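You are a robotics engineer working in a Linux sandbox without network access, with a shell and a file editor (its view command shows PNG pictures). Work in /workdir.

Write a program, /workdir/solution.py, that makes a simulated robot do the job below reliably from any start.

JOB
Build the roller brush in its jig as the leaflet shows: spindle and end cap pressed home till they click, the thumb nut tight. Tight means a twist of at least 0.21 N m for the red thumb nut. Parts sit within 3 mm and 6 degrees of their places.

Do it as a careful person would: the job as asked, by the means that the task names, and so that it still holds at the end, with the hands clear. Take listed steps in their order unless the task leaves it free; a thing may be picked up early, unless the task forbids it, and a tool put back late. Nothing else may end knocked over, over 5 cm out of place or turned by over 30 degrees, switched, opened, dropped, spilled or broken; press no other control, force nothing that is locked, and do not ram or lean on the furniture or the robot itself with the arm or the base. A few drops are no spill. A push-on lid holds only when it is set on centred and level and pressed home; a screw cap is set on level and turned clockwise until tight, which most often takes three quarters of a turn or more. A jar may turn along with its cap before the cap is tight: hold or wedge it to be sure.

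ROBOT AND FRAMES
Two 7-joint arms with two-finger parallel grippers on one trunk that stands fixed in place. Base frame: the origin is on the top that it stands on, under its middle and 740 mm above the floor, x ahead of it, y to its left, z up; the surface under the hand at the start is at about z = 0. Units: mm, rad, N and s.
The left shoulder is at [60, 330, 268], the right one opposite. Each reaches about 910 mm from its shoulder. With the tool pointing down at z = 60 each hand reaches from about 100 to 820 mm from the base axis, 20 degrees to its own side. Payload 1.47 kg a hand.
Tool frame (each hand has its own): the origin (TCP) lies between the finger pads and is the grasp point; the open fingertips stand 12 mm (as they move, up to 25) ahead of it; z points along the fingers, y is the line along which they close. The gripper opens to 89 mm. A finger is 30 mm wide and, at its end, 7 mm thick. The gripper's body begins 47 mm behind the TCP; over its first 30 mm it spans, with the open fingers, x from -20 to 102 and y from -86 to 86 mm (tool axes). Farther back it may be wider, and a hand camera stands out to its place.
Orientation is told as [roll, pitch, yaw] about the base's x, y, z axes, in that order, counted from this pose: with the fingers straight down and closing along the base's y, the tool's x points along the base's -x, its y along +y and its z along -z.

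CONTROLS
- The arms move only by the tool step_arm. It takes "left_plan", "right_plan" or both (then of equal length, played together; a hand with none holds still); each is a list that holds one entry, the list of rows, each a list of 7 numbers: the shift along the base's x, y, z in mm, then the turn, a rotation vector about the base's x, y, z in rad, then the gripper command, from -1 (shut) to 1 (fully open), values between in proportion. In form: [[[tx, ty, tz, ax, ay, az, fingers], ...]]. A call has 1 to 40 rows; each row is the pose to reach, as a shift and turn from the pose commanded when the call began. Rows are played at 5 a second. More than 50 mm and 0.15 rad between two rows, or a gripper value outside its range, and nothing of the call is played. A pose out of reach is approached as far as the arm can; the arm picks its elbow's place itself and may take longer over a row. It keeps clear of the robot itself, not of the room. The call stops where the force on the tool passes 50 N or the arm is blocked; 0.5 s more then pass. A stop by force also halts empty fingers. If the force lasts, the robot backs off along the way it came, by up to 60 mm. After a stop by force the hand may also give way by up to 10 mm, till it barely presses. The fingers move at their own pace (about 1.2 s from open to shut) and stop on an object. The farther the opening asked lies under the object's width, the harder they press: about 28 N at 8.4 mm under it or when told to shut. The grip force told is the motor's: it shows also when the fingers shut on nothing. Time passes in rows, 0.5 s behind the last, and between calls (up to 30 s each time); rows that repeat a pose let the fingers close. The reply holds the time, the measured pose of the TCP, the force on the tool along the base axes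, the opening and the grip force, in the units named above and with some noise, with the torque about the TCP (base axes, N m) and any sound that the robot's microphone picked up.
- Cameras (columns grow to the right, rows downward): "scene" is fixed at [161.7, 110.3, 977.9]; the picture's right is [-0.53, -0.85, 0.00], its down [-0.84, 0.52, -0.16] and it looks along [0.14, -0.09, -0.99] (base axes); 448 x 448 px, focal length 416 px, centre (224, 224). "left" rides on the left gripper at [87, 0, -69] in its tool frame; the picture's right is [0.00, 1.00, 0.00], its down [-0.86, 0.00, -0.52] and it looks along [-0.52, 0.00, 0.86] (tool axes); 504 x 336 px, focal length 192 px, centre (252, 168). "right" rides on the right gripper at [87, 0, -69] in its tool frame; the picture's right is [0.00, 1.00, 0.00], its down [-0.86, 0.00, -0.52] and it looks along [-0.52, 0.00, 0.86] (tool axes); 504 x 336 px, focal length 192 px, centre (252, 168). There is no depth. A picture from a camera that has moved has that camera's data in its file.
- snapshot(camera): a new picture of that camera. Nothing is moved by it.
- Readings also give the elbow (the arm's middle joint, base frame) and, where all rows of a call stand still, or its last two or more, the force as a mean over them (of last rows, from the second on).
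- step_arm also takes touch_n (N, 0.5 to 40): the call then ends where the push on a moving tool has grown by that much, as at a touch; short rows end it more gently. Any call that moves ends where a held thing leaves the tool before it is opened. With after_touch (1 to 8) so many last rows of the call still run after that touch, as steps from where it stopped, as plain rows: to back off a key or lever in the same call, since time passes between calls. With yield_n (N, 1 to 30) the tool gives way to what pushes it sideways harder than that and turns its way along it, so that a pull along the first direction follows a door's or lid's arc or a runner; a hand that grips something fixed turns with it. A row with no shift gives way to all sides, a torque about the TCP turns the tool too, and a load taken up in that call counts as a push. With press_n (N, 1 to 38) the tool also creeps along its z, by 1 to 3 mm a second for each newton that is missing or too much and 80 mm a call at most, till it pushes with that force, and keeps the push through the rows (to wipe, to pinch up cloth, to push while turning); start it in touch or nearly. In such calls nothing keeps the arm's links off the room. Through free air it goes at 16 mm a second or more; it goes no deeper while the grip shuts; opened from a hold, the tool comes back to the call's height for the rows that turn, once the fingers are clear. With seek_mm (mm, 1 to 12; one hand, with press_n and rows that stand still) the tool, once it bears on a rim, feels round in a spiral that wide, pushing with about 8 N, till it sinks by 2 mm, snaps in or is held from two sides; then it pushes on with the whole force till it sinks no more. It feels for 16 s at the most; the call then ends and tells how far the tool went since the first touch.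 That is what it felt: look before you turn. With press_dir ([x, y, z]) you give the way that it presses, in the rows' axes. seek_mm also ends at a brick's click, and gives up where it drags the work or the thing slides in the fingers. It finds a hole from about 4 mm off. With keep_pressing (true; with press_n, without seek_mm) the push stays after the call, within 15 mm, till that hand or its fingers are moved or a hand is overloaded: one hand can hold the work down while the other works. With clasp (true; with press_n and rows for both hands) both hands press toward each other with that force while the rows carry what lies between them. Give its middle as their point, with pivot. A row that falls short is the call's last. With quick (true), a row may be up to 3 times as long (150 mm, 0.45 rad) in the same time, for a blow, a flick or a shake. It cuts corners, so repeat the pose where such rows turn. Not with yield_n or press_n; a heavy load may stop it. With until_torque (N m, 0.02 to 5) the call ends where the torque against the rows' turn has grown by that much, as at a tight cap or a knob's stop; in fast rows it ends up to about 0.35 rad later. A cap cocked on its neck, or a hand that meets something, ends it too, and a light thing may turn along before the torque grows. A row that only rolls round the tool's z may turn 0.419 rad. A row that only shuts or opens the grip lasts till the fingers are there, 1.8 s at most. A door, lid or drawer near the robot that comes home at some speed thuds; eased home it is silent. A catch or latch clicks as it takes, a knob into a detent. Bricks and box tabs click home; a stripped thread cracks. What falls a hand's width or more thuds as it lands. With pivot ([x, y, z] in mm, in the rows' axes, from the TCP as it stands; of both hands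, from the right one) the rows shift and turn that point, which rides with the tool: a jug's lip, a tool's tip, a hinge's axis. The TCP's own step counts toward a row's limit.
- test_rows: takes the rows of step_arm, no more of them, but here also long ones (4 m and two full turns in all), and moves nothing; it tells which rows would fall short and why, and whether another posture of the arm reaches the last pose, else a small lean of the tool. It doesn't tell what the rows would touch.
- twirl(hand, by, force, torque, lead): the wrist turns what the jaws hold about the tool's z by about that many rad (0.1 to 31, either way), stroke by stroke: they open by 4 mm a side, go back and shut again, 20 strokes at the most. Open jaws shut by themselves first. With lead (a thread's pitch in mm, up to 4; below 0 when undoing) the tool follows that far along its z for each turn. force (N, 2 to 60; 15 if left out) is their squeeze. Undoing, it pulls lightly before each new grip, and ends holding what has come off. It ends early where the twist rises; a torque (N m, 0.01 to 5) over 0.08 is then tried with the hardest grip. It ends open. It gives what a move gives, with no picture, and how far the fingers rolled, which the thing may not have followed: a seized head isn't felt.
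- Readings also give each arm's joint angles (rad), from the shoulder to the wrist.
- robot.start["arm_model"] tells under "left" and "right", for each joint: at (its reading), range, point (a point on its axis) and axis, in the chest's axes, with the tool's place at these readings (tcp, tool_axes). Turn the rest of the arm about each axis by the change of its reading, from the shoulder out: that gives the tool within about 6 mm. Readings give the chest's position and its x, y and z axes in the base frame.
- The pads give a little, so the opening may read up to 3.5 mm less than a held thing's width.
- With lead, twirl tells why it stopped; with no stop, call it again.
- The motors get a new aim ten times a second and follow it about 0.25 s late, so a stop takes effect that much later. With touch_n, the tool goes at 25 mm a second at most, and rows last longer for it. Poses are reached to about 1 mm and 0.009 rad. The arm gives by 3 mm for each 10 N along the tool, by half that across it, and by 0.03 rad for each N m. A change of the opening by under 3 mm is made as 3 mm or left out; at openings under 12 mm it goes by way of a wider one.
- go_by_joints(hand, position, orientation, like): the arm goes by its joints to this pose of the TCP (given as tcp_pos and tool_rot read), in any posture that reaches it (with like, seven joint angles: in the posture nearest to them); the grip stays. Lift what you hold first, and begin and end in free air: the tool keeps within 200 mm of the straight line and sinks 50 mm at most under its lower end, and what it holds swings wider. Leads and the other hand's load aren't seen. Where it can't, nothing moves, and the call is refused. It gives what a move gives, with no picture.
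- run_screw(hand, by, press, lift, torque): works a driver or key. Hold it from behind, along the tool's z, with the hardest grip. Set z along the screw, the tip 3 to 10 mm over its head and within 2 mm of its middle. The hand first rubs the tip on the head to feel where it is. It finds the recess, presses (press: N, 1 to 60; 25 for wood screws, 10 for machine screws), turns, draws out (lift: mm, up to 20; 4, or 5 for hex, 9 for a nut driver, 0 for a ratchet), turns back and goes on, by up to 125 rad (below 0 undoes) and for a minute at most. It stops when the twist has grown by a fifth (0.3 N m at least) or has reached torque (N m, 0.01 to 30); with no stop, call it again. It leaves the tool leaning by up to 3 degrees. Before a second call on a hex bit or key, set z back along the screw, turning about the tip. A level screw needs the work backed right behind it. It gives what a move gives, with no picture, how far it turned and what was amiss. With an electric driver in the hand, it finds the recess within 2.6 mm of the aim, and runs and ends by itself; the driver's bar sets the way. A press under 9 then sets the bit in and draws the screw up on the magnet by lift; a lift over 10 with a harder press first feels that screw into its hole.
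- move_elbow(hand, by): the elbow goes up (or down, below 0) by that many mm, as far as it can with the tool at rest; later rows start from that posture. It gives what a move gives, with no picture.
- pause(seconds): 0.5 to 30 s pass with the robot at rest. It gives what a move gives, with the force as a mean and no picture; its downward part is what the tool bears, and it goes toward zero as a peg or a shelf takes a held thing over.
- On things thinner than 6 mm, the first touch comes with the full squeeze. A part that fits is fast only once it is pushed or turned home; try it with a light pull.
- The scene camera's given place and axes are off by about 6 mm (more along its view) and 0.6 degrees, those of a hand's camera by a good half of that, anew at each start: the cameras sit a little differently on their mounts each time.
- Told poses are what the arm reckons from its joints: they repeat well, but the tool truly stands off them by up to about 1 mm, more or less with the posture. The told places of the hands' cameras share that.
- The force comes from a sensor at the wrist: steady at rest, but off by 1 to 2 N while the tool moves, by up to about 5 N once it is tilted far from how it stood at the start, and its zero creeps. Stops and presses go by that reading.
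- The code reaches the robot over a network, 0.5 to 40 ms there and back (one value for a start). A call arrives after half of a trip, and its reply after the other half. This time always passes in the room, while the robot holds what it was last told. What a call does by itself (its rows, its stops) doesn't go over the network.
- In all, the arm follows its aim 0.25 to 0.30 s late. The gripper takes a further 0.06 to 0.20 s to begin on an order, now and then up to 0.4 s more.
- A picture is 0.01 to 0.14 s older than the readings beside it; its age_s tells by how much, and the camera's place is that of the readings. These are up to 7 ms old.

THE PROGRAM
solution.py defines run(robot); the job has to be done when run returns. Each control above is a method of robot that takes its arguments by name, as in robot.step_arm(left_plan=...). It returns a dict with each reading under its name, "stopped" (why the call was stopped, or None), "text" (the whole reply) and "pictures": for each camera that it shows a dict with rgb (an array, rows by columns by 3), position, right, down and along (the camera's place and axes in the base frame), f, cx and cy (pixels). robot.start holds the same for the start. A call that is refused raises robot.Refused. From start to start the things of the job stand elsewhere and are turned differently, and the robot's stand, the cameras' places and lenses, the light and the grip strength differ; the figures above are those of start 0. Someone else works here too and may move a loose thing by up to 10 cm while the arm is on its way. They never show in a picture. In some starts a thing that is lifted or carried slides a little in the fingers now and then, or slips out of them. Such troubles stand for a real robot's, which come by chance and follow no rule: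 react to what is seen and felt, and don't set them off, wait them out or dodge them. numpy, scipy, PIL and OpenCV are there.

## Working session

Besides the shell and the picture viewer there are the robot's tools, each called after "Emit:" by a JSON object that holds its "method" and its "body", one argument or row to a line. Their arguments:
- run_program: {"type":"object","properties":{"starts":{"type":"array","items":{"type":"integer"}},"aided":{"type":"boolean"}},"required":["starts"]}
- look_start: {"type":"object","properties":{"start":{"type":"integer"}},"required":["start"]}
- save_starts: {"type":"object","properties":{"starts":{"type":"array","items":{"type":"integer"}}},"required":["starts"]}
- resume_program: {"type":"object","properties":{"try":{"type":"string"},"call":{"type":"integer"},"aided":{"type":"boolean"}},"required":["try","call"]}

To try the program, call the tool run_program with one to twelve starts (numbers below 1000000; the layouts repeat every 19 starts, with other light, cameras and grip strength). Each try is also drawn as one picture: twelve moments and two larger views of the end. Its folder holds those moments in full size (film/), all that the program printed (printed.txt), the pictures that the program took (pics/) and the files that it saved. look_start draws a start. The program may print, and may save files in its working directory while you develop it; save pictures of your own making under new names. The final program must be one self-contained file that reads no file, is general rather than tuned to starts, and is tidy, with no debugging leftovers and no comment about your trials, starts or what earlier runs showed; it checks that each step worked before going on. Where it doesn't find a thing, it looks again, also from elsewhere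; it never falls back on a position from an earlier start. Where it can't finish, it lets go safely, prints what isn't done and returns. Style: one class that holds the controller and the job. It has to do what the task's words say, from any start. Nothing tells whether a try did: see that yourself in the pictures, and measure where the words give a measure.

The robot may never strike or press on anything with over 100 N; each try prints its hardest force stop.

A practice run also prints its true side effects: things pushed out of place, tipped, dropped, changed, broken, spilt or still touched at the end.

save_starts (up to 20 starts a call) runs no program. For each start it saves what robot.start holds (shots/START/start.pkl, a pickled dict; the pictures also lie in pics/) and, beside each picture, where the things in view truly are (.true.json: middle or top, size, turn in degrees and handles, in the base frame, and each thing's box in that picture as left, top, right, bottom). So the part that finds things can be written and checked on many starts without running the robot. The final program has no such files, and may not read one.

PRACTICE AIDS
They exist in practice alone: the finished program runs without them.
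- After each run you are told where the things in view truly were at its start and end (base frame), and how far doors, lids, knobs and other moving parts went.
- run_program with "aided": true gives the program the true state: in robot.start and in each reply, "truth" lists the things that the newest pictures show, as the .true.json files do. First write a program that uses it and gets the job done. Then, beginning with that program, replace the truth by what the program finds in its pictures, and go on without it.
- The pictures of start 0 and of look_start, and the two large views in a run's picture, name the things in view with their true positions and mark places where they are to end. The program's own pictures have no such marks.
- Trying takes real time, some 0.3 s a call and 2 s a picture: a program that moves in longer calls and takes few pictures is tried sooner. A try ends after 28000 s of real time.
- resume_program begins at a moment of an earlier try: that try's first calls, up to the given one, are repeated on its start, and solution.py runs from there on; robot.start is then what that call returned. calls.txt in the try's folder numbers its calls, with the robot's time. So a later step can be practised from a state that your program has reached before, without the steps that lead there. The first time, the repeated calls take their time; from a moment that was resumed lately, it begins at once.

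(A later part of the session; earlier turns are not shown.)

View /workdir/v/a.png

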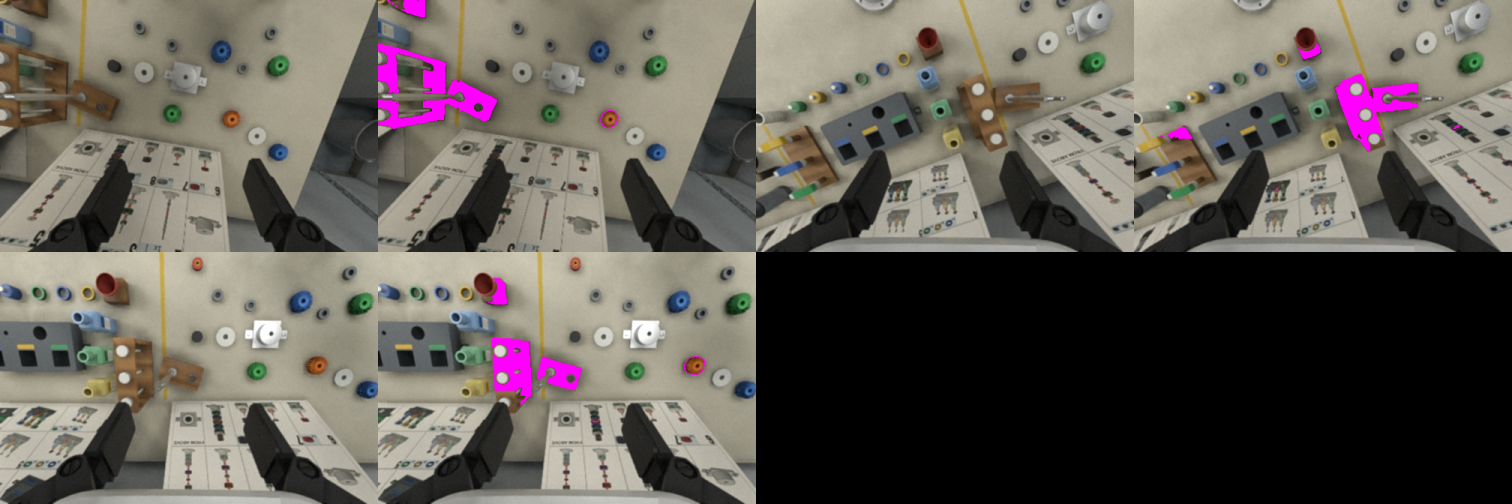

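```bash
cd /workdir; wc -l core.py; sed -n 1,380p core.py
```

```text
1069 core.py
"""Builds the roller brush in its jig, guided by the hand cameras and the wrist force sensors.

Lengths are in mm and angles in rad. A pose is [x, y, z, yaw, lean]: the tool points down, leans
about the line along which its fingers close, and is turned about the vertical.
"""
import itertools
import math
from collections import namedtuple

import cv2
import numpy as np
from scipy import ndimage
from scipy.optimize import least_squares
from scipy.spatial.transform import Rotation

Kind = namedtuple("Kind", "radius height bore sides tips tint spread light")
# bore, sides: inradius and number of sides of the hole (0: round); tips: height of the fingertips
# over the underside in a grip; tint, spread, light: colour and brightness against the table top.
KINDS = {
    "disc": Kind(27, 8, 7.3, 0, 2, (-.03, .075), .05, (-.2, .6)),
    "green": Kind(26, 20, 6.25, 6, 4, (-.75, -.47), .3, (-2, 0)),
    "blue": Kind(26, 20, 6.25, 6, 4, (-.55, .58), .3, (-2, 0)),
    "orange": Kind(26, 20, 6.25, 6, 4, (.56, -.69), .35, (-2, 0)),
    "spacer": Kind(15, 10, 7.3, 0, 2, (-.05, .1), .08, (-1.2, -.15)),
    "nut": Kind(14, 12, 4.2, 0, 3, (.62, -.13), .25, (-2, .3)),
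    "bearing": Kind(11, 7, 4, 0, 1, (-.02, .06), .13, (-2.5, 1.5)),
    "cap": Kind(16, 19, 0, 0, 4, (-.04, .11), .1, (-2.5, -.7)),
    "spindle": Kind(6, 212, 0, 0, 147, (-.02, .06), .13, (-2.5, 1.5)),
    "jig": Kind(38, 30, 6.2, 6, 0, (-.03, .1), .075, (-.8, 1.5)),
    "block": Kind(35, 26, 0, 0, 0, (.24, -.24), .14, (-1.6, .1)),
}
STACK = ["disc", "green", "spacer", "blue", "spacer", "orange", "spacer", "blue", "spacer", "green", "disc"]
ORDER = ["spindle"] + STACK + ["nut", "bearing", "cap"]
OBLONG = {"jig": [(38, 38), (12, 59)], "block": [(60, 35)]}  # half sides of their rectangles
# Place along the block, height of the underside, and radius and height of the steel rim that shows.
IN_BLOCK = {"spindle": (25, 6, 12, 31), "bearing": (-35, 36, 11, 43)}
COLLAR_TOP, HEX_TOP, THREAD_TOP, CAP_SEAT, SPINDLE_TOP = 35, 182, 200, 205, 220  # heights in the jig
NUT_PITCH, NUT_TORQUE = 1.25, .3
PALM_CLEAR = 181  # the lowest that the TCP can go on the spindle's axis
FOOT_IN = 186  # the TCP gets lower than this only with the held spindle's foot in a hole

SIDE = {"left": 1, "right": -1}
SHOULDER = {hand: np.array([60., 330. * side]) for hand, side in SIDE.items()}
PARK = {hand: np.array([330, 500 * side, 340, 1.2 * side, 0]) for hand, side in SIDE.items()}
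SURVEY = {"left": [(290, 500, 1., .45), (450, 450, .8, .35), (470, 190, .2, .35), (280, 170, 0, .45)],
          "right": [(280, -310, -.4, .45), (450, -290, -.4, .35), (460, -60, 0, .35), (290, -60, 0, .45)]}
TRAVEL_Z = 290
LEANS = (0, -.36, -.55, .45, .8)
OPEN = 89.
FORCE_LIMIT = 50
GIVE = np.array([.15, .15, .3])  # how far an upright hand gives for each N
TAU = 2 * math.pi


class Setback(Exception):
    """A step went wrong in a way that another attempt may mend."""


def attitude(yaw, lean=0., roll=0.):
    """The tool's axes, as columns, in the base frame."""
    return Rotation.from_euler("xyz", [roll, lean, yaw]).as_matrix() @ np.diag([-1., 1, -1])


def wrap(angle, period=TAU):
    return (angle + period / 2) % period - period / 2


def heading(angle):
    return np.array([np.cos(angle), np.sin(angle)])


def tip_length(gap):
    """How far the fingertips stand ahead of the TCP at this opening."""
    return float(np.interp(gap, [0, 12, 30, 40, 54, 70, 89], [24.3, 25.1, 24.9, 24.2, 22.1, 18.6, 12]))


class BrushBuilder:
    def __init__(self, robot):
        self.robot = robot
        self.now = dict(robot.start)
        self.gap = dict.fromkeys(SIDE, OPEN)
        self.active = None
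        self.holding = None  # name of the part in the active hand
        self.fitter = None  # the hand that has left the part in work on the spindle
        self.clicked = False
        self.held = None  # the middle of its underside, in the tool's axes
        self.taken_at = None  # the pose in which it was gripped
        self.mount = {hand: np.zeros(6) for hand in SIDE}  # each camera's error, in its tool's axes
        self.table_tint = {}
        self.jig = None
        self.socket = {}  # the jig's socket [x, y, yaw of a flat] as each arm reckons it
        self.block = None
        self.loose = []  # (name, xy) of the parts on the table
        self.mirages = []  # places where a closer look showed no part
        self.misses = []  # (hand, pose) of the grasps that went wrong
        self.clutter = np.zeros((0, 3))
        self.todo = list(ORDER)
        self.stack_top = COLLAR_TOP
        self.surveys = 0

    def note(self, *words):
        pass

    # ---------------------------------------------------------------- motion

    def call(self, control, **arguments):
        reply = getattr(self.robot, control)(**arguments)
        self.now.update(reply)
        self.clicked |= "heard: snap" in reply["text"] or "heard: click" in reply["text"]
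        return reply

    def tcp(self, hand):
        return np.array(self.now[hand + "_tcp_pos"], float)

    def axes(self, hand):
        return attitude(*self.now[hand + "_tool_rot"][::-1])

    def pose(self, hand):
        """The hand's pose, its yaw counted on through the wrist's whole range."""
        _, lean, yaw = self.now[hand + "_tool_rot"]
        rough = self.yaw_at(hand, self.tcp(hand), self.now[hand + "_joint angles"][6] + math.pi)
        return np.r_[self.tcp(hand), rough + wrap(yaw - rough), lean]

    def width(self, hand):
        return self.now[hand + "_grip_width"]

    @staticmethod
    def polar(hand, xy):
        dx, dy = np.asarray(xy)[:2] - SHOULDER[hand]
        return np.array([math.hypot(dx, dy), math.atan2(dy, dx)])

    def yaw_at(self, hand, xy, turn):
        """The yaw at which the wrist's last joint stands `turn` (0 to 2 pi) from the start of its range."""
        return self.polar(hand, xy)[1] + SIDE[hand] * turn

    def turn_at(self, hand, xy, yaw):
        return SIDE[hand] * (yaw - self.polar(hand, xy)[1])

    def line(self, start, path, stride=45., swing=.14):
        """The poses along a path, in steps small enough for one row each."""
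        poses = []
        for goal in np.array(path, float):
            change = goal - start
            steps = math.ceil(max(np.linalg.norm(change[:3]) / stride, np.linalg.norm(change[3:]) / swing, 1))
            poses += [start + change * (i + 1) / steps for i in range(steps)]
            start = goal
        return poses

    def rows(self, hand, poses):
        """The shifts and turns that lead from the present pose to these, a turn counted on past half a circle."""
        place, axes, rows, last = self.tcp(hand), self.axes(hand), [], np.array([0., 0, 0, 1])
        for pose in poses:
            quat = Rotation.from_matrix(attitude(*pose[3:]) @ axes.T).as_quat()
            last = quat if quat @ last > 0 else -quat
            sine = np.linalg.norm(last[:3]) + 1e-12
            rows.append(np.r_[pose[:3] - place, last[:3] / sine * 2 * math.atan2(sine, last[3])])
        return rows

    def step(self, hand, rows, **options):
        """Plays rows of shifts and turns; returns why they were stopped, or None."""
        plan = [[*map(float, row), 2 * self.gap[hand] / OPEN - 1] for row in rows]
        stopped = self.call("step_arm", **{hand + "_plan": [plan]}, **options)["stopped"]
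        if stopped:
            self.note("stopped", stopped[:100], self.tcp(hand), self.now[hand + "_ft_force"], self.now[hand + "_torque"])
        if self.holding and self.width(hand) < self.gap[hand] + 3:
            lost, self.holding = self.holding, None
            raise Setback(f"the {lost} slipped out of the fingers")
        return stopped

    def play(self, hand, rows, touch=None):
        """Plays rows to their end or, with `touch` (N), to a contact."""
        stopped = self.step(hand, rows, **({"touch_n": touch} if touch and touch < FORCE_LIMIT else {}))
        if stopped and not (touch and "force" in stopped):
            raise Setback(f"the {hand} arm stopped: {stopped}")

    def go(self, hand, *path, hold=0):
        poses = self.line(self.pose(hand), path)
        poses += poses[-1:] * hold
        while poses:
            poses = self.line(self.pose(hand), poses)
            self.play(hand, self.rows(hand, poses[:40]))
            poses = poses[40:]
        error = np.abs(self.pose(hand) - path[-1])
        if error[:3].max() > 8 or error[3:].max() > .1:
            raise Setback(f"the {hand} arm fell short")

    def nudge(self, hand, x=0., y=0., z=0., turn=0., stride=45., hold=0, touch=None):
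        """A straight move from where the hand was last sent."""
        change = np.array([x, y, z, 0, 0, turn])
        rows = self.line(np.zeros(6), [change], stride)
        self.play(hand, rows + rows[-1:] * hold, touch)

    def aim(self, hand, within=.35):
        """Brings the held part over the socket."""
        for _ in range(5):
            error = self.socket[hand][:2] - self.part(hand)[:2]
            self.note("aim", error.round(2))
            if np.linalg.norm(error) < within:
                return
            self.nudge(hand, *error)

    def route(self, hand, start, goal):
        """Up to the travel height, round the arm's own column to above the goal, and down."""
        start, goal = np.array(start, float), np.array(goal, float)
        ends = [np.r_[self.polar(hand, pose), max(pose[2], TRAVEL_Z), pose[3:]] for pose in (start, goal)]
        steps = math.ceil(max(np.linalg.norm((goal - start)[:2]) / 170, 1))
        arc = [np.r_[SHOULDER[hand] + p[0] * heading(p[1]), p[2:]] for p in np.linspace(*ends, steps + 1)]
        path = arc + [goal]
        return [b for a, b in zip([start] + path, path) if np.abs(b - a).max() > 1e-6] or [goal]

    def travel(self, hand, goal, hold=0):
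        if self.active not in (None, hand):
            self.park(self.active)
        self.active = hand
        self.go(hand, *self.route(hand, self.pose(hand), goal), hold=hold)
        if goal[2] > SPINDLE_TOP and self.now[hand + "_elbow"][2] < 400:
            self.call("move_elbow", hand=hand, by=300)
            self.note("elbow raised", hand, self.now[hand + "_elbow"], self.pose(hand).round(2))

    def park(self, hand):
        self.travel(hand, PARK[hand])
        self.active = None

    def unwind(self, hand):
        """Parks the arm with its elbow up and its wrist in the turn that yaw_at counts from."""
        side, pose = SIDE[hand], PARK[hand]
        posture = [-side * self.polar(hand, pose)[1], -.3, 0, 1.9, 0, 1.2, self.turn_at(hand, pose, pose[3]) - math.pi]
        self.call("go_by_joints", hand=hand, position=pose[:3].tolist(), orientation=[0, 0, float(pose[3])], like=posture)

    def reaches(self, hand, path):
        if self.active not in (None, hand):
            self.park(self.active)
        rows = [[*map(float, row), 1] for row in self.rows(hand, self.line(self.pose(hand), path, 250, 1.))]
        text = self.robot.test_rows(**{hand + "_plan": [rows]})["text"]
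        if "every row is in reach" not in text:
            self.note("test", hand, np.round(path[-1], 2), text[-170:])
        return "every row is in reach" in text

    def grip(self, hand, gap):
        self.gap[hand] = min(max(gap, 0), OPEN)
        self.nudge(hand)

    def force(self, hand):
        return np.array(self.now[hand + "_ft_force"], float)

    def press(self, hand, force, shift=(0, 0), turns=(0,) * 4):
        """Presses down with this force through a sideways shift and these turns, and keeps up the push."""
        self.step(hand, [[*shift, 0, 0, 0, turn] for turn in turns], press_n=force, keep_pressing=True)
        self.note("press", force, np.round(shift, 1), self.tcp(hand), self.force(hand), self.clicked)

    def push_home(self, hand):
        """Pushes harder and harder till a click is heard, then eases off.

        Under the load the arm gives sideways, which would jam the part, so it is steered back all along.
        """
        start = self.tcp(hand)

        def relief():
            return (start - self.tcp(hand)) * [1, 1, 0] + GIVE * self.force(hand)

        for force in (8, 14, 20, 25, 30, 35, 38, 38):
            if not self.clicked:
                self.press(hand, force, relief()[:2])
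        if not self.clicked:
            self.nudge(hand, z=-12, stride=.8, touch=FORCE_LIMIT)
        for _ in range(5):
            if np.linalg.norm(self.force(hand)) > 5:
                self.nudge(hand, *relief())
        self.note("unloaded", self.tcp(hand), self.force(hand), self.clicked)

    # ---------------------------------------------------------------- seeing

    def look(self, hand, tag=""):
        picture = self.call("snapshot", camera=hand)["pictures"][hand]
        colour = np.log(cv2.GaussianBlur(picture["rgb"].astype(np.float32), (0, 0), 1.) + 6)
        return dict(picture, hand=hand, tcp=self.tcp(hand), axes=self.axes(hand), gap=self.width(hand),
                    light=colour.mean(2), tint=colour[..., [0, 2]] - colour[..., [1]])

    def camera(self, view, mount=None):
        """The camera's true place and axes (rows: right, down, along)."""
        mount = self.mount[view["hand"]] if mount is None else mount
        turn = Rotation.from_rotvec(view["axes"] @ mount[3:]).as_matrix()
        return view["position"] + view["axes"] @ mount[:3], np.array([view["right"], view["down"], view["along"]]) @ turn.T

    def project(self, view, points, mount=None):
        place, axes = self.camera(view, mount)
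        seen = (np.asarray(points, float) - place) @ axes.T
        return seen[..., :2] * view["f"] / np.maximum(seen[..., 2:], 1e-3) + [view["cx"], view["cy"]]

    def sample(self, view, image, x, y, z):
        """The image's values where it shows these points."""
        pixels = (self.project(view, np.stack(np.broadcast_arrays(x, y, z), -1)) - .5).clip(-9, 999).astype(np.float32)
        return cv2.remap(image.astype(np.float32), pixels[..., 0], pixels[..., 1], cv2.INTER_LINEAR)

    @staticmethod
    def commonest_tint(views):
        tints = np.concatenate([view["tint"][:185:2, 100:400:2].reshape(-1, 2) for view in views])
        counts, reds, blues = np.histogram2d(*tints.T, bins=100, range=[[-.5, .5]] * 2)
        i, j = np.unravel_index(ndimage.gaussian_filter(counts, 1).argmax(), counts.shape)
        tint = np.array([reds[i], blues[j]])
        for _ in range(4):
            tint = tints[np.linalg.norm(tints - tint, axis=1) < .025].mean(0)
        return tint

    def study(self, view):
        """Marks the bare table top, and counts tint and brightness from it."""
        tint = view["tint"] - self.table_tint[view["hand"]]
        row, column = np.indices(view["light"].shape)
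        clear = (row < 185) | ((row < 295) & (abs(column - view["cx"]) < .7 * view["gap"]))  # not the hand itself
        bare = (np.linalg.norm(cv2.blur(tint, (3, 3)), axis=2) < .03) & clear
        bare = cv2.morphologyEx(bare.astype(np.float32), cv2.MORPH_OPEN, np.ones((3, 3)))
        usual = (view["light"] * bare).sum() / (bare.sum() + 1)
        table = (cv2.blur(view["light"] * bare, (61, 61)) + .02 * usual) / (cv2.blur(bare, (61, 61)) + .02)
        light = view["light"] - table
        return dict(view, light=light, tint=tint, clear=clear, bare=(bare > 0) & (light > -.7))

    @staticmethod
    def coloured(view, name):
        kind = KINDS[name]
        return ((np.linalg.norm(view["tint"] - kind.tint, axis=2) < kind.spread) & view["clear"] & ~view["bare"]
                & (view["light"] > kind.light[0]) & (view["light"] < kind.light[1]))

    def spot(self, views, name, centre=(310, 120), span=(390, 640)):
        """Patches of a thing's colour and outline on the bare table, as (score, [x, y, yaw]), best first."""
        kind, cell = KINDS[name], 4. if name in OBLONG else 2.5
        x, y = np.meshgrid(*[np.arange(c - s, c + s, cell) for c, s in zip(centre, span)], indexing="ij")
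        size = int((2 * kind.radius + 20) / cell)
        a, b = np.mgrid[-size:size + 1, -size:size + 1] * cell
        yaws, shapes = [0.], [np.hypot(a, b) - kind.radius]
        if name in OBLONG:
            yaws = np.radians(np.arange(0, 180, 10))
            shapes = [np.min([np.maximum(abs(a * c + b * s) - length, abs(b * c - a * s) - width)
                              for length, width in OBLONG[name]], axis=0) for c, s in map(heading, yaws)]

        def mean(image, region):
            return cv2.filter2D(image, -1, (region / region.sum()).astype(np.float32))

        scores = []
        for view in views:
            own, bare, clear = (self.sample(view, image, x, y, 7 if name == "jig" else kind.height / 2)
                                for image in (self.coloured(view, name), view["bare"], view["clear"]))
            scores.append([])
            for shape in shapes:
                core, rim = (shape < -1.5) & (np.hypot(a, b) >= kind.bore), (shape > 5) & (shape < 17)
                alone = np.minimum(1, 2.2 * mean(bare, rim) / np.maximum(mean(clear, rim), .5))
                overhang = mean(own, rim) * (2 if name == "block" else 1)
                scores[-1].append(ndimage.gaussian_filter((mean(own, core) - overhang) * alone, 1))
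        scores = np.sort(scores, axis=0)[-2:].mean(0)
        best = scores.max(0)
        peaks = np.argwhere((best == ndimage.maximum_filter(best, int(2.5 * kind.radius / cell))) & (best > .3))
        found = [(float(best[i, j]), np.array([x[i, j], y[i, j], yaws[scores[:, i, j].argmax()]])) for i, j in peaks]
        return sorted(found, key=lambda item: -item[0])

    @staticmethod
    def outline(radius, sides, yaw, count=48):
        """Points and outward normals of a circle, or of a hexagon with a flat facing `yaw`."""
        if sides:
            angles = np.repeat(yaw + np.arange(sides) * TAU / sides, count // sides)
            along = np.tile(np.linspace(-.42, .42, count // sides), sides)[:, None]
        else:
            angles, along = np.arange(count) * TAU / count, 0
        normals = np.stack([np.cos(angles), np.sin(angles)], 1)
        return radius * (normals + along * normals[:, ::-1] * [-1, 1]), normals

    def fit(self, view, centre, radius, sides=0, search=8., image=None):
        """Fits a level outline near `centre` that is brighter outside, in the picture or in `image`.

        Returns its centre, the yaw of a flat, and how much of it shows as an edge (0 to 1).
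        """
        cell, half = .25, 1.2 * radius + search + 1
        ticks = np.arange(-half, half, cell)
        image = view["rgb"].mean(2) if image is None else image
        grey = self.sample(view, image, centre[0] + ticks[:, None], centre[1] + ticks, centre[2])
        slopes = [np.tanh(4 / cell * ndimage.gaussian_filter(np.log(grey + 8), 2, order=order))
                  for order in ((1, 0), (0, 1))]
        size, best = int(1.2 * radius / cell) + 3, (-1e9,)
        for yaw in np.radians(np.arange(0, 60, 6) if sides else [0]):
            points, normals = self.outline(radius, sides, yaw, 96)
            cells = tuple(np.round(points / cell).astype(int).T + size)
            total = 0
```

```bash
cd /workdir; sed -n 380,740p core.py
```

```text
            total = 0
            for slope, part in zip(slopes, normals.T):
                pattern = np.zeros((2 * size + 1,) * 2, np.float32)
                np.add.at(pattern, cells, part / len(part))
                total = total + cv2.matchTemplate(slope, pattern, cv2.TM_CCORR)
            if total.max() > best[0]:
                best = total.max(), (np.array(np.unravel_index(total.argmax(), total.shape)) + size) * cell - half, yaw
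        score, middle, yaw = best
        for reach in (1.5, 1.2, 1.):
            points, normals = self.outline(radius, sides, yaw)
            across = np.arange(-reach - .5, reach + .51, .1)
            probes = (middle + points)[:, None] + across[:, None] * normals[:, None]
            profiles = ndimage.map_coordinates(grey, np.moveaxis((probes + half) / cell, -1, 0), order=1)
            rise = np.maximum(ndimage.gaussian_filter1d(profiles, 2, axis=1, order=1), 0)[:, 5:-5]
            strength = rise.max(1)
            rise = np.maximum(rise - strength[:, None] / 2, 0)
            offsets = rise @ across[5:-5] / (rise.sum(1) + 1e-9)
            weights = trust = np.minimum(strength / (np.median(strength) + 1e-9), 1)
            model = np.column_stack([normals, np.ones(len(points)), (points * normals[:, ::-1]) @ [1, -1]])
            for _ in range(4):
                step = np.linalg.lstsq(model * weights[:, None], offsets * weights, rcond=1e-6)[0]
                weights = trust / np.hypot(1, (offsets - model @ step) / .15)
            middle, radius, yaw = middle + step[:2], radius + step[2], yaw + step[3]
        self.note("fit", (centre[:2] + middle).round(2), "off", middle.round(2), "r %.2f yaw %.1f score %.2f res %.3f" % (radius, np.degrees(yaw) % 60, score, np.median(abs(offsets - model @ step))))
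        return np.r_[centre[:2] + middle, centre[2]], yaw, score

    def finger_shift(self, views):
        """The camera's offset on its mount, from where the dark fingertips show against these backgrounds."""
        view, inner = views[0], OPEN / 2
        grey = cv2.GaussianBlur(np.max([each["rgb"].mean(2) for each in views], axis=0), (0, 0), 1.)
        edges = ([(x, inner, 10.6, -1) for x in range(-13, 15, 4)] + [(-14.3, inner, z, -1) for z in range(-11, 11, 3)]
                 + [(15.7, inner + 7, z, 1) for z in range(1, 11, 3)])
        x, y, z, outward = np.array([(x, side * y, z, side * out) for x, y, z, out in edges for side in (1, -1)]).T
        shift = np.zeros(3)
        for step in (1.2, .2):
            shifts = shift + step * np.mgrid[-11:12, -11:12, -11:12].reshape(3, -1).T
            probes = [np.stack([x, y + away * outward, z], 1) - shifts[:, None] for away in (.7, -.7)]
            beside, on = (self.sample(view, grey, *(view["tcp"] + points @ view["axes"].T).T) for points in probes)
            shift = shifts[np.tanh(2 * (beside - on) / np.median(grey)).sum(0).argmax()]
        return shift

    def photograph_table(self):
        """Pictures of the whole table; each round is taken from other places."""
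        nudge = np.array([(0, 0), (-45, 50), (15, -55), (-60, -30)][self.surveys % 4])
        self.surveys += 1
        views = []
        for hand in SIDE:
            taken = []
            self.grip(hand, OPEN)
            for x, y, yaw, lean in SURVEY[hand]:
                self.travel(hand, [*(nudge + (x, y)), 340, yaw, lean], hold=1)
                taken.append(self.look(hand, "survey"))
            if hand not in self.table_tint:
                self.table_tint[hand] = self.commonest_tint(taken)
                self.mount[hand][:3] = self.finger_shift(taken)
                self.note("fingers", hand, self.mount[hand])
            views += map(self.study, taken)
        return views

    def rod_edges(self, views, xy):
        """How plainly the edges of a rod that stands at this place show."""
        across, heights, found = np.arange(-14., 15), np.arange(50., 200, 3)[:, None], [0.]
        for view in views:
            x, y = xy[:, None] + heading(math.atan2(*(xy - view["position"][:2])[::-1]) + TAU / 4)[:, None] * across
            seen = self.sample(view, view["clear"], x, y, heights).min(1) > .5
            slopes = np.tanh(20 * np.diff(self.sample(view, view["light"], x, y, heights)[seen]))
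            found.append(abs(slopes.sum(0)).mean() / max(seen.sum(), 30))
        return sum(found) / len(views)

    def find_block(self, views, near=None):
        """Sets the block's place, with its yaw pointing at the spindle's end; tells whether it was seen."""
        spots = self.spot(views, "block") if near is None else self.spot(views, "block", near, (180, 180))
        found = self.likeliest([(score, place) for score, place in spots
                                if score > .5 and (near is None or math.dist(place[:2], near[:2]) < 115)])
        if not found:
            return False

        def belief(place):
            edges = self.rod_edges(views, place[:2] + IN_BLOCK["spindle"][0] * heading(place[2]))
            before = 0 if self.block is None else math.cos(place[2] - self.block[2])
            return edges * ("spindle" in self.todo) + .02 * before

        self.block = max((found[0] + [0, 0, turn] for turn in (0, math.pi)), key=belief)
        return True

    def off_table(self, xy):
        """Whether this place is taken by the jig, the camera's pole or an arm's column."""
        along, across = (abs((xy[:2] - self.jig[:2]) @ heading(self.jig[2] + turn)) for turn in (0, TAU / 4))
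        return (any(along < length + 4 and across < width + 4 for length, width in OBLONG["jig"])
                or math.hypot(*xy[:2]) < 55 or any(math.dist(xy[:2], column) < 66 for column in SHOULDER.values()))

    def likeliest(self, found):
        """The places of these (score, place), best first; one that failed a closer look counts for less."""
        def merit(item):
            return item[0] - .3 * any(math.dist(item[1][:2], xy) < 15 for xy in self.mirages)

        return [place for _, place in sorted(found, key=merit, reverse=True)]

    def candidates(self, views, name, least, *region):
        """Where these pictures show a part of this kind that isn't known yet, likeliest first."""
        found = [(score, place[:2]) for score, place in self.spot(views, name, *region)
                 if score > least and not self.off_table(place) and all(math.dist(place[:2], xy) > 18 for _, xy in self.loose)]
        self.note("spots", name, [(round(s, 2), p.round().tolist()) for s, p in found[:5]])
        return self.likeliest(found)

    @staticmethod
    def open_table(view):
        """The wide stretches of bare table top; a small patch of its colour may be something white."""
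        bare = view["bare"] & (cv2.blur(view["tint"][..., 1], (7, 7)) < .018)
        patches, _ = ndimage.label(ndimage.binary_opening(bare, np.ones((5, 5))))
        return (patches > 0) & (np.bincount(patches.ravel())[patches] > 500)

    def map_table(self, views):
        """Finds the block, the loose parts and whatever else stands tall on the table."""
        self.find_block(views)
        self.loose = []
        for name in ["green", "blue", "orange", "nut", "disc", "cap", "spacer"] + ["bearing"] * (self.todo[0] == "bearing"):
            found = self.candidates(views, name, .85 if name == "bearing" else .3)
            self.loose += [(name, xy) for xy in found[:self.todo.count(name)]]
        x, y = np.mgrid[-60:700:8., -520:760:8.]
        hidden = (x > 60) | (abs(y) > 460)
        known = [(xy, 45) for _, xy in self.loose] + [(xy, 90) for xy in (*SHOULDER.values(), (0, 0), self.jig)]
        for centre, radius in known + [(self.block, 70)] * (self.block is not None):
            hidden &= np.hypot(x - centre[0], y - centre[1]) > radius
        open_table = [self.open_table(view) for view in views]
        heights = np.zeros(x.shape)
        for z, top in ((0, 0), (45, 0), (70, 100), (100, 130), (130, 165), (165, 210), (210, 265)):
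            hidden &= ~np.any([self.sample(view, mask, x, y, z) > .5 for view, mask in zip(views, open_table)], axis=0)
            heights[ndimage.binary_opening(hidden, np.ones((3, 3)))] = top
        heights = ndimage.grey_closing(heights, 11)
        self.clutter = np.stack([x, y, heights], -1)[heights > 0]
        self.note("map", self.block, [(n, xy.round().tolist()) for n, xy in self.loose])

    def calibrate(self, hand):
        """Finds the camera's error and the socket's place together, from views all round the socket."""
        jig, sights = KINDS["jig"], []
        socket, shift = np.r_[self.jig[:2], jig.height], self.mount[hand][:3]

        def misfit(unknowns):
            errors = [self.project(view, unknowns[6:], unknowns[:6]) - pixel for view, pixel, _ in sights]
            return np.r_[np.ravel(errors) / .2, (unknowns[:3] - shift) / 1.5, unknowns[3:6] / .008,
                         (unknowns[8] - jig.height) / .3]

        self.grip(hand, OPEN)
        for turn, stations in ((4.2, ((0, 100), (0, 25), (0, 200))), (2.6, ((0, 25),)),
                               (1.1, ((0, 200), (50, 100), (-50, 100), (0, 25)))):
            yaw = self.yaw_at(hand, socket, turn)
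            above = np.r_[socket[:2], TRAVEL_Z, yaw, 0]
            if not self.reaches(hand, self.route(hand, self.pose(hand), above)):
                continue
            self.travel(hand, above)
            for aside, height in stations:
                pose = np.r_[socket[:2] + aside * heading(yaw + TAU / 4), jig.height + height, yaw, 0]
                if self.clearance(hand, pose, OPEN, self.obstacles(pose)) < 2:
                    continue
                self.go(hand, pose, hold=1)
                view = self.look(hand, "socket")
                centre, flat, score = self.fit(view, socket, jig.bore, 6, search=14 if len(sights) < 3 else 8)
                if score > .4:
                    sights.append((view, self.project(view, centre), height))
                    solved = least_squares(misfit, np.r_[self.mount[hand], socket], loss="soft_l1", x_scale="jac").x
                    self.mount[hand], socket = solved[:6], solved[6:]
        if len(sights) >= 4:
            nearest = min(height for _, _, height in sights)
            flats = [self.fit(view, socket, jig.bore, 6, search=2)[1] for view, _, height in sights if height == nearest]
            self.socket[hand] = np.r_[socket[:2], np.angle(np.exp(6j * np.array(flats)).sum()) / 6]
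            self.jig[:2] = socket[:2]
            self.note("calibrated", hand, self.socket[hand].round(3), self.mount[hand].round(4), misfit(solved).round(1))

    # ---------------------------------------------------------------- planning

    def obstacles(self, near, spare=None):
        """Points on everything that a hand could meet near this place, but for the part at `spare`."""
        def drum(xy, radius, *heights):
            rings = [self.outline(r, 0, 0, int(r * 1.3) + 4)[0] for r in np.arange(radius, 0, -10)]
            return np.array([[*point, z] for point in np.vstack(rings) + xy[:2] for z in heights])

        def slab(place, half_length, half_width, *heights):
            a, b = (np.linspace(-half, half, int(half / 3) + 2) for half in (half_length, half_width))
            along, across = heading(place[2]), heading(place[2] + TAU / 4)
            return np.array([[*(place[:2] + i * along + j * across), z] for i in a for j in b for z in heights])

        points = [self.clutter, drum(np.zeros(2), 50, 20, 45), slab(np.array([-17., 0, 0]), 93, 30, 88, 112),
                  slab(self.jig, 38, 38, 6), slab(self.jig, 12, 59, 12), drum(self.jig, 30, 15, 30)]
        points += [drum(np.array([-.23 * (z - 110), 0]), 15, z) for z in range(120, 500, 20)]
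        for column in SHOULDER.values():
            points += [drum(column, 63, 15), drum(column, 48, *range(40, 340, 40))]
        if "spindle" not in self.todo:
            points += [drum(self.jig, 27, *np.arange(self.stack_top, 30, -15)), drum(self.jig, 7, *range(228, 30, -15))]
        things = [(xy, KINDS[name].radius, [KINDS[name].height]) for name, xy in self.loose]
        if self.block is not None:
            points.append(slab(self.block, 60, 35, 26))
            things.append((self.in_block("bearing"), 11, [43]))
            if "spindle" in self.todo:
                things.append((self.in_block("spindle"), 8, range(220, 30, -15)))
        points += [drum(xy, radius, *heights) for xy, radius, heights in things
                   if spare is None or np.linalg.norm(xy[:2] - spare[:2]) > 15]
        points = np.vstack(points)
        return points[np.linalg.norm(points[:, :2] - near[:2], axis=1) < np.where(points[:, 2] > 100, 480, 300)]

    def clearance(self, hand, pose, gap, points):
        """The least room round the hand as it comes along its own axis to this pose."""
        axes, inner = attitude(*pose[3:]), gap / 2
        x, y, z = ((points - pose[:3]) @ axes).T
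        y = abs(y)
        # x from, x to, |y| from, |y| to, foremost z: fingers, knuckles, body, camera, wrist
        boxes = [(-15, 15, inner - 7, inner + 11, 25), (-17, 17, inner, inner + 27, -18), (-22, 22, -9, inner + 46, -43),
                 (-28, 28, -9, 59, -43), (-42, 42, -9, 59, -76), (-64, 0, -9, 34, -76),
                 (72, 122, -9, 24, -56), (0, 96, -9, 24, -84), (-48, 48, -9, 48, -150)]
        room = min(np.max([x0 - x, x - x1, y0 - y, y - y1, z - front], axis=0).min(initial=99) for x0, x1, y0, y1, front in boxes)
        inward = np.r_[-heading(self.polar(hand, pose)[1]), 0]
        joint = pose[:3] - 250 * axes[:, 2] + 70 * np.cross(axes[:, 2], np.cross(inward, axes[:, 2]))
        tall = points[(points[:, 0] > 150) & (points[:, 2] > 100)]
        for along in (0, 60, 120, 180):  # the forearm, whose way to the elbow is known less and less well
            centre = joint + along * (.8 * inward + [0, 0, .6])
            room = min(room, np.linalg.norm(tall - centre, axis=1).min(initial=999) - 58 - .3 * along)
        return room

    @staticmethod
    def grasp_pose(name, place, yaw, lean):
        """The pose in which the fingertips hold a part whose underside has its middle at `place`."""
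        kind, axes = KINDS[name], attitude(yaw, lean)
        corner = 15 * np.clip(lean / .52, -1, 1)  # a leaning finger grips with its lower corner
        touch = place + [0, 0, kind.tips + (15 - abs(corner)) * abs(math.sin(lean))]
        return np.r_[touch + corner * axes[:, 0] - tip_length(2 * kind.radius) * axes[:, 2], yaw, lean]

    @staticmethod
    def backed(pose, distance):
        return pose - np.r_[distance * attitude(*pose[3:])[:, 2], 0, 0]

    @staticmethod
    def opening(name):
        return 40. if name == "spindle" else 2. * KINDS[name].radius + 14

    def in_block(self, name):
        along, underside = IN_BLOCK[name][:2]
        return np.r_[self.block[:2] + along * heading(self.block[2]), underside]

    def like_a_miss(self, hand, pose):
        """The cost of a grasp for being like those that went wrong at this place."""
        return sum(5 + 5 * (abs(wrap(pose[3] - miss[3], math.pi)) < .5) for other, miss in self.misses
                   if other == hand and pose[4] == miss[4] and math.dist(pose[:2], miss[:2]) < 25)

    def grasps(self, name, place, hands, leans, flat=None):
        """The poses in which these hands could hold a part at `place`, as (cost, hand, pose, room), handiest first."""
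        points, choices = self.obstacles(place, spare=place), []
        lifts = (0, 7) if 15 < KINDS[name].height < 25 else (0,)  # a tall part may be gripped higher up
        for hand in hands:
            distance = self.polar(hand, place)[0]
            other_column = math.dist(place[:2], SHOULDER[hand] * [1, -1])
            turns = np.arange(.3, TAU - .25, TAU / 36)
            if flat is not None:
                turns = (self.turn_at(hand, place, flat + TAU / 4) + np.arange(6) * TAU / 6) % TAU
            for turn, lean, lift in itertools.product(turns[(turns > .25) & (turns < TAU - .25)], leans, lifts):
                wrist = np.linalg.norm([distance, 0] + 247 * math.sin(lean) * heading(turn))
                if other_column > 150 and 212 < wrist < 680 and (lean <= 0 or (distance < 420 and wrist < 520)):
                    pose = self.grasp_pose(name, place + [0, 0, lift], self.yaw_at(hand, place, turn), lean)
                    room = self.clearance(hand, pose, self.opening(name), points)
                    cost = (8 * (lean != 0 or hand not in self.socket) + (2 if lean > 0 else 5) * abs(lean)
                            + .4 * abs(turn - 1.2) + .5 * (hand != self.active) + .4 * lift + 12 * (other_column < 215)
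                            + max(wrist - 560, 240 - wrist, 0) / 20 - min(room, 12) / 3 + (10 - 2 * room) * (room < 0))
                    choices.append((cost + self.like_a_miss(hand, pose), hand, pose, room))
        return sorted(choices, key=lambda choice: choice[0])

    def reachable(self, choices, least_room, lead_in=()):
        """The first of these choices, as (hand, pose), that the arm can reach and leave again, or None."""
        tried = []
        for cost, hand, pose, room in choices:
            if room < least_room or any(hand == other and np.abs(pose - failed)[3:].max() < .2 for other, failed in tried):
                continue
            way_in = self.route(hand, lead_in[-1] if lead_in else self.pose(hand), self.backed(pose, 90))
            if self.reaches(hand, [*lead_in, *way_in, pose, *way_in[:-3:-1]]):
                self.note("plan", hand, pose.round(2), "turn %.1f room %.1f cost %.1f" % (self.turn_at(hand, pose, pose[3]), room, cost))
                return hand, pose
            tried.append((hand, pose))
        return None

    def plan_grasp(self, name, place):
        """The handiest hand and pose that reach the part and keep clear of all else."""
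        if name == "spindle":
            choices = self.grasps(name, place, self.socket, (0,), self.block[2])
        else:
            choices = self.grasps(name, place, SIDE, LEANS)
        plan = self.reachable(choices, -15)
        if plan is None:
            self.mirages.append(place[:2])
            raise Setback(f"no hand reaches the {name}")
        return plan

    # ---------------------------------------------------------------- picking

    def survey(self):
        self.map_table(self.photograph_table())

    def expected(self, name):
        """Where the underside of the next part of this kind should be."""
        for _ in range(3):
            places = [xy for other, xy in self.loose if other == name]
            if places:
                return np.r_[min(places, key=lambda xy: math.dist(xy, self.jig[:2])), 0]
            if name in IN_BLOCK and self.block is not None:
                return self.in_block(name)
            self.survey()
        raise Setback(f"no {name} is to be seen")

    def forget(self, place):
        self.loose = [(name, xy) for name, xy in self.loose if np.linalg.norm(xy - place[:2]) > 15]

    def steel_rim(self, view, name, place):
        """The place of the spindle or the bearing, by its steel rim on the wood."""
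        radius, height = IN_BLOCK[name][2:]
        redness = 100 * np.exp(view["tint"][..., 0] - view["tint"][..., 1])
        centre, _, score = self.fit(view, np.r_[place[:2], height], radius, image=redness)
        return np.r_[centre[:2], place[2]] if score > .2 else None

    def sight(self, hand, name, place):
        """Looks for the part from close by. Returns where it is now, or None."""
        view, kind = self.study(self.look(hand, "sight " + name)), KINDS[name]
        if place[2] > 0:
            seen = self.steel_rim(view, name, self.in_block(name)) if self.find_block([view], self.block) else None
            if seen is None:
                self.mirages.append(self.block[:2])
            return seen
        self.forget(place)
        least = .25 if self.pose(hand)[4] < -.1 else .5  # a slanting view shows more of its side than of its top
        xy = next((xy for xy in self.candidates([view], name, least, place, (60, 60)) if math.dist(xy, place[:2]) < 15), None)
        if xy is None:
            self.mirages.append(place[:2])
            moved = self.candidates([view], name, .6, place, (130, 130))
            if not moved:
                return None
            place = xy = moved[0]
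        centre, _, score = self.fit(view, np.r_[xy, kind.height], kind.bore or kind.radius, kind.sides, search=6)
        xy = (centre if score > .4 else place)[:2]
        self.loose.append((name, xy))
        return np.r_[xy, 0]

    def pick(self, name):
        """Grips a part of this kind; returns the hand."""
        kind = KINDS[name]
        for _ in range(6):
            place = self.expected(name)
            hand, pose = self.plan_grasp(name, place)
            self.gap[hand] = self.opening(name)
            self.travel(hand, self.backed(pose, 90), hold=1)
            seen = self.sight(hand, name, place)
            if seen is None:
                self.survey()
            elif np.linalg.norm(seen - place) < 10:
                break
        else:
            raise Setback(f"the {name} isn't where it was seen")
        pose[:3] += seen - place
        self.misses.append((hand, pose))
        self.go(hand, self.backed(pose, 45 if name == "spindle" else 30))
        self.nudge(hand, *(pose[:3] - self.tcp(hand)), touch=6)
        if self.tcp(hand)[2] > pose[2] + 3:
            self.go(hand, self.backed(pose, 90))
            raise Setback(f"the {hand} hand didn't get down to the {name}")
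        if name == "spindle":
            closer = self.steel_rim(self.study(self.look(hand, "collar")), name, seen)
```

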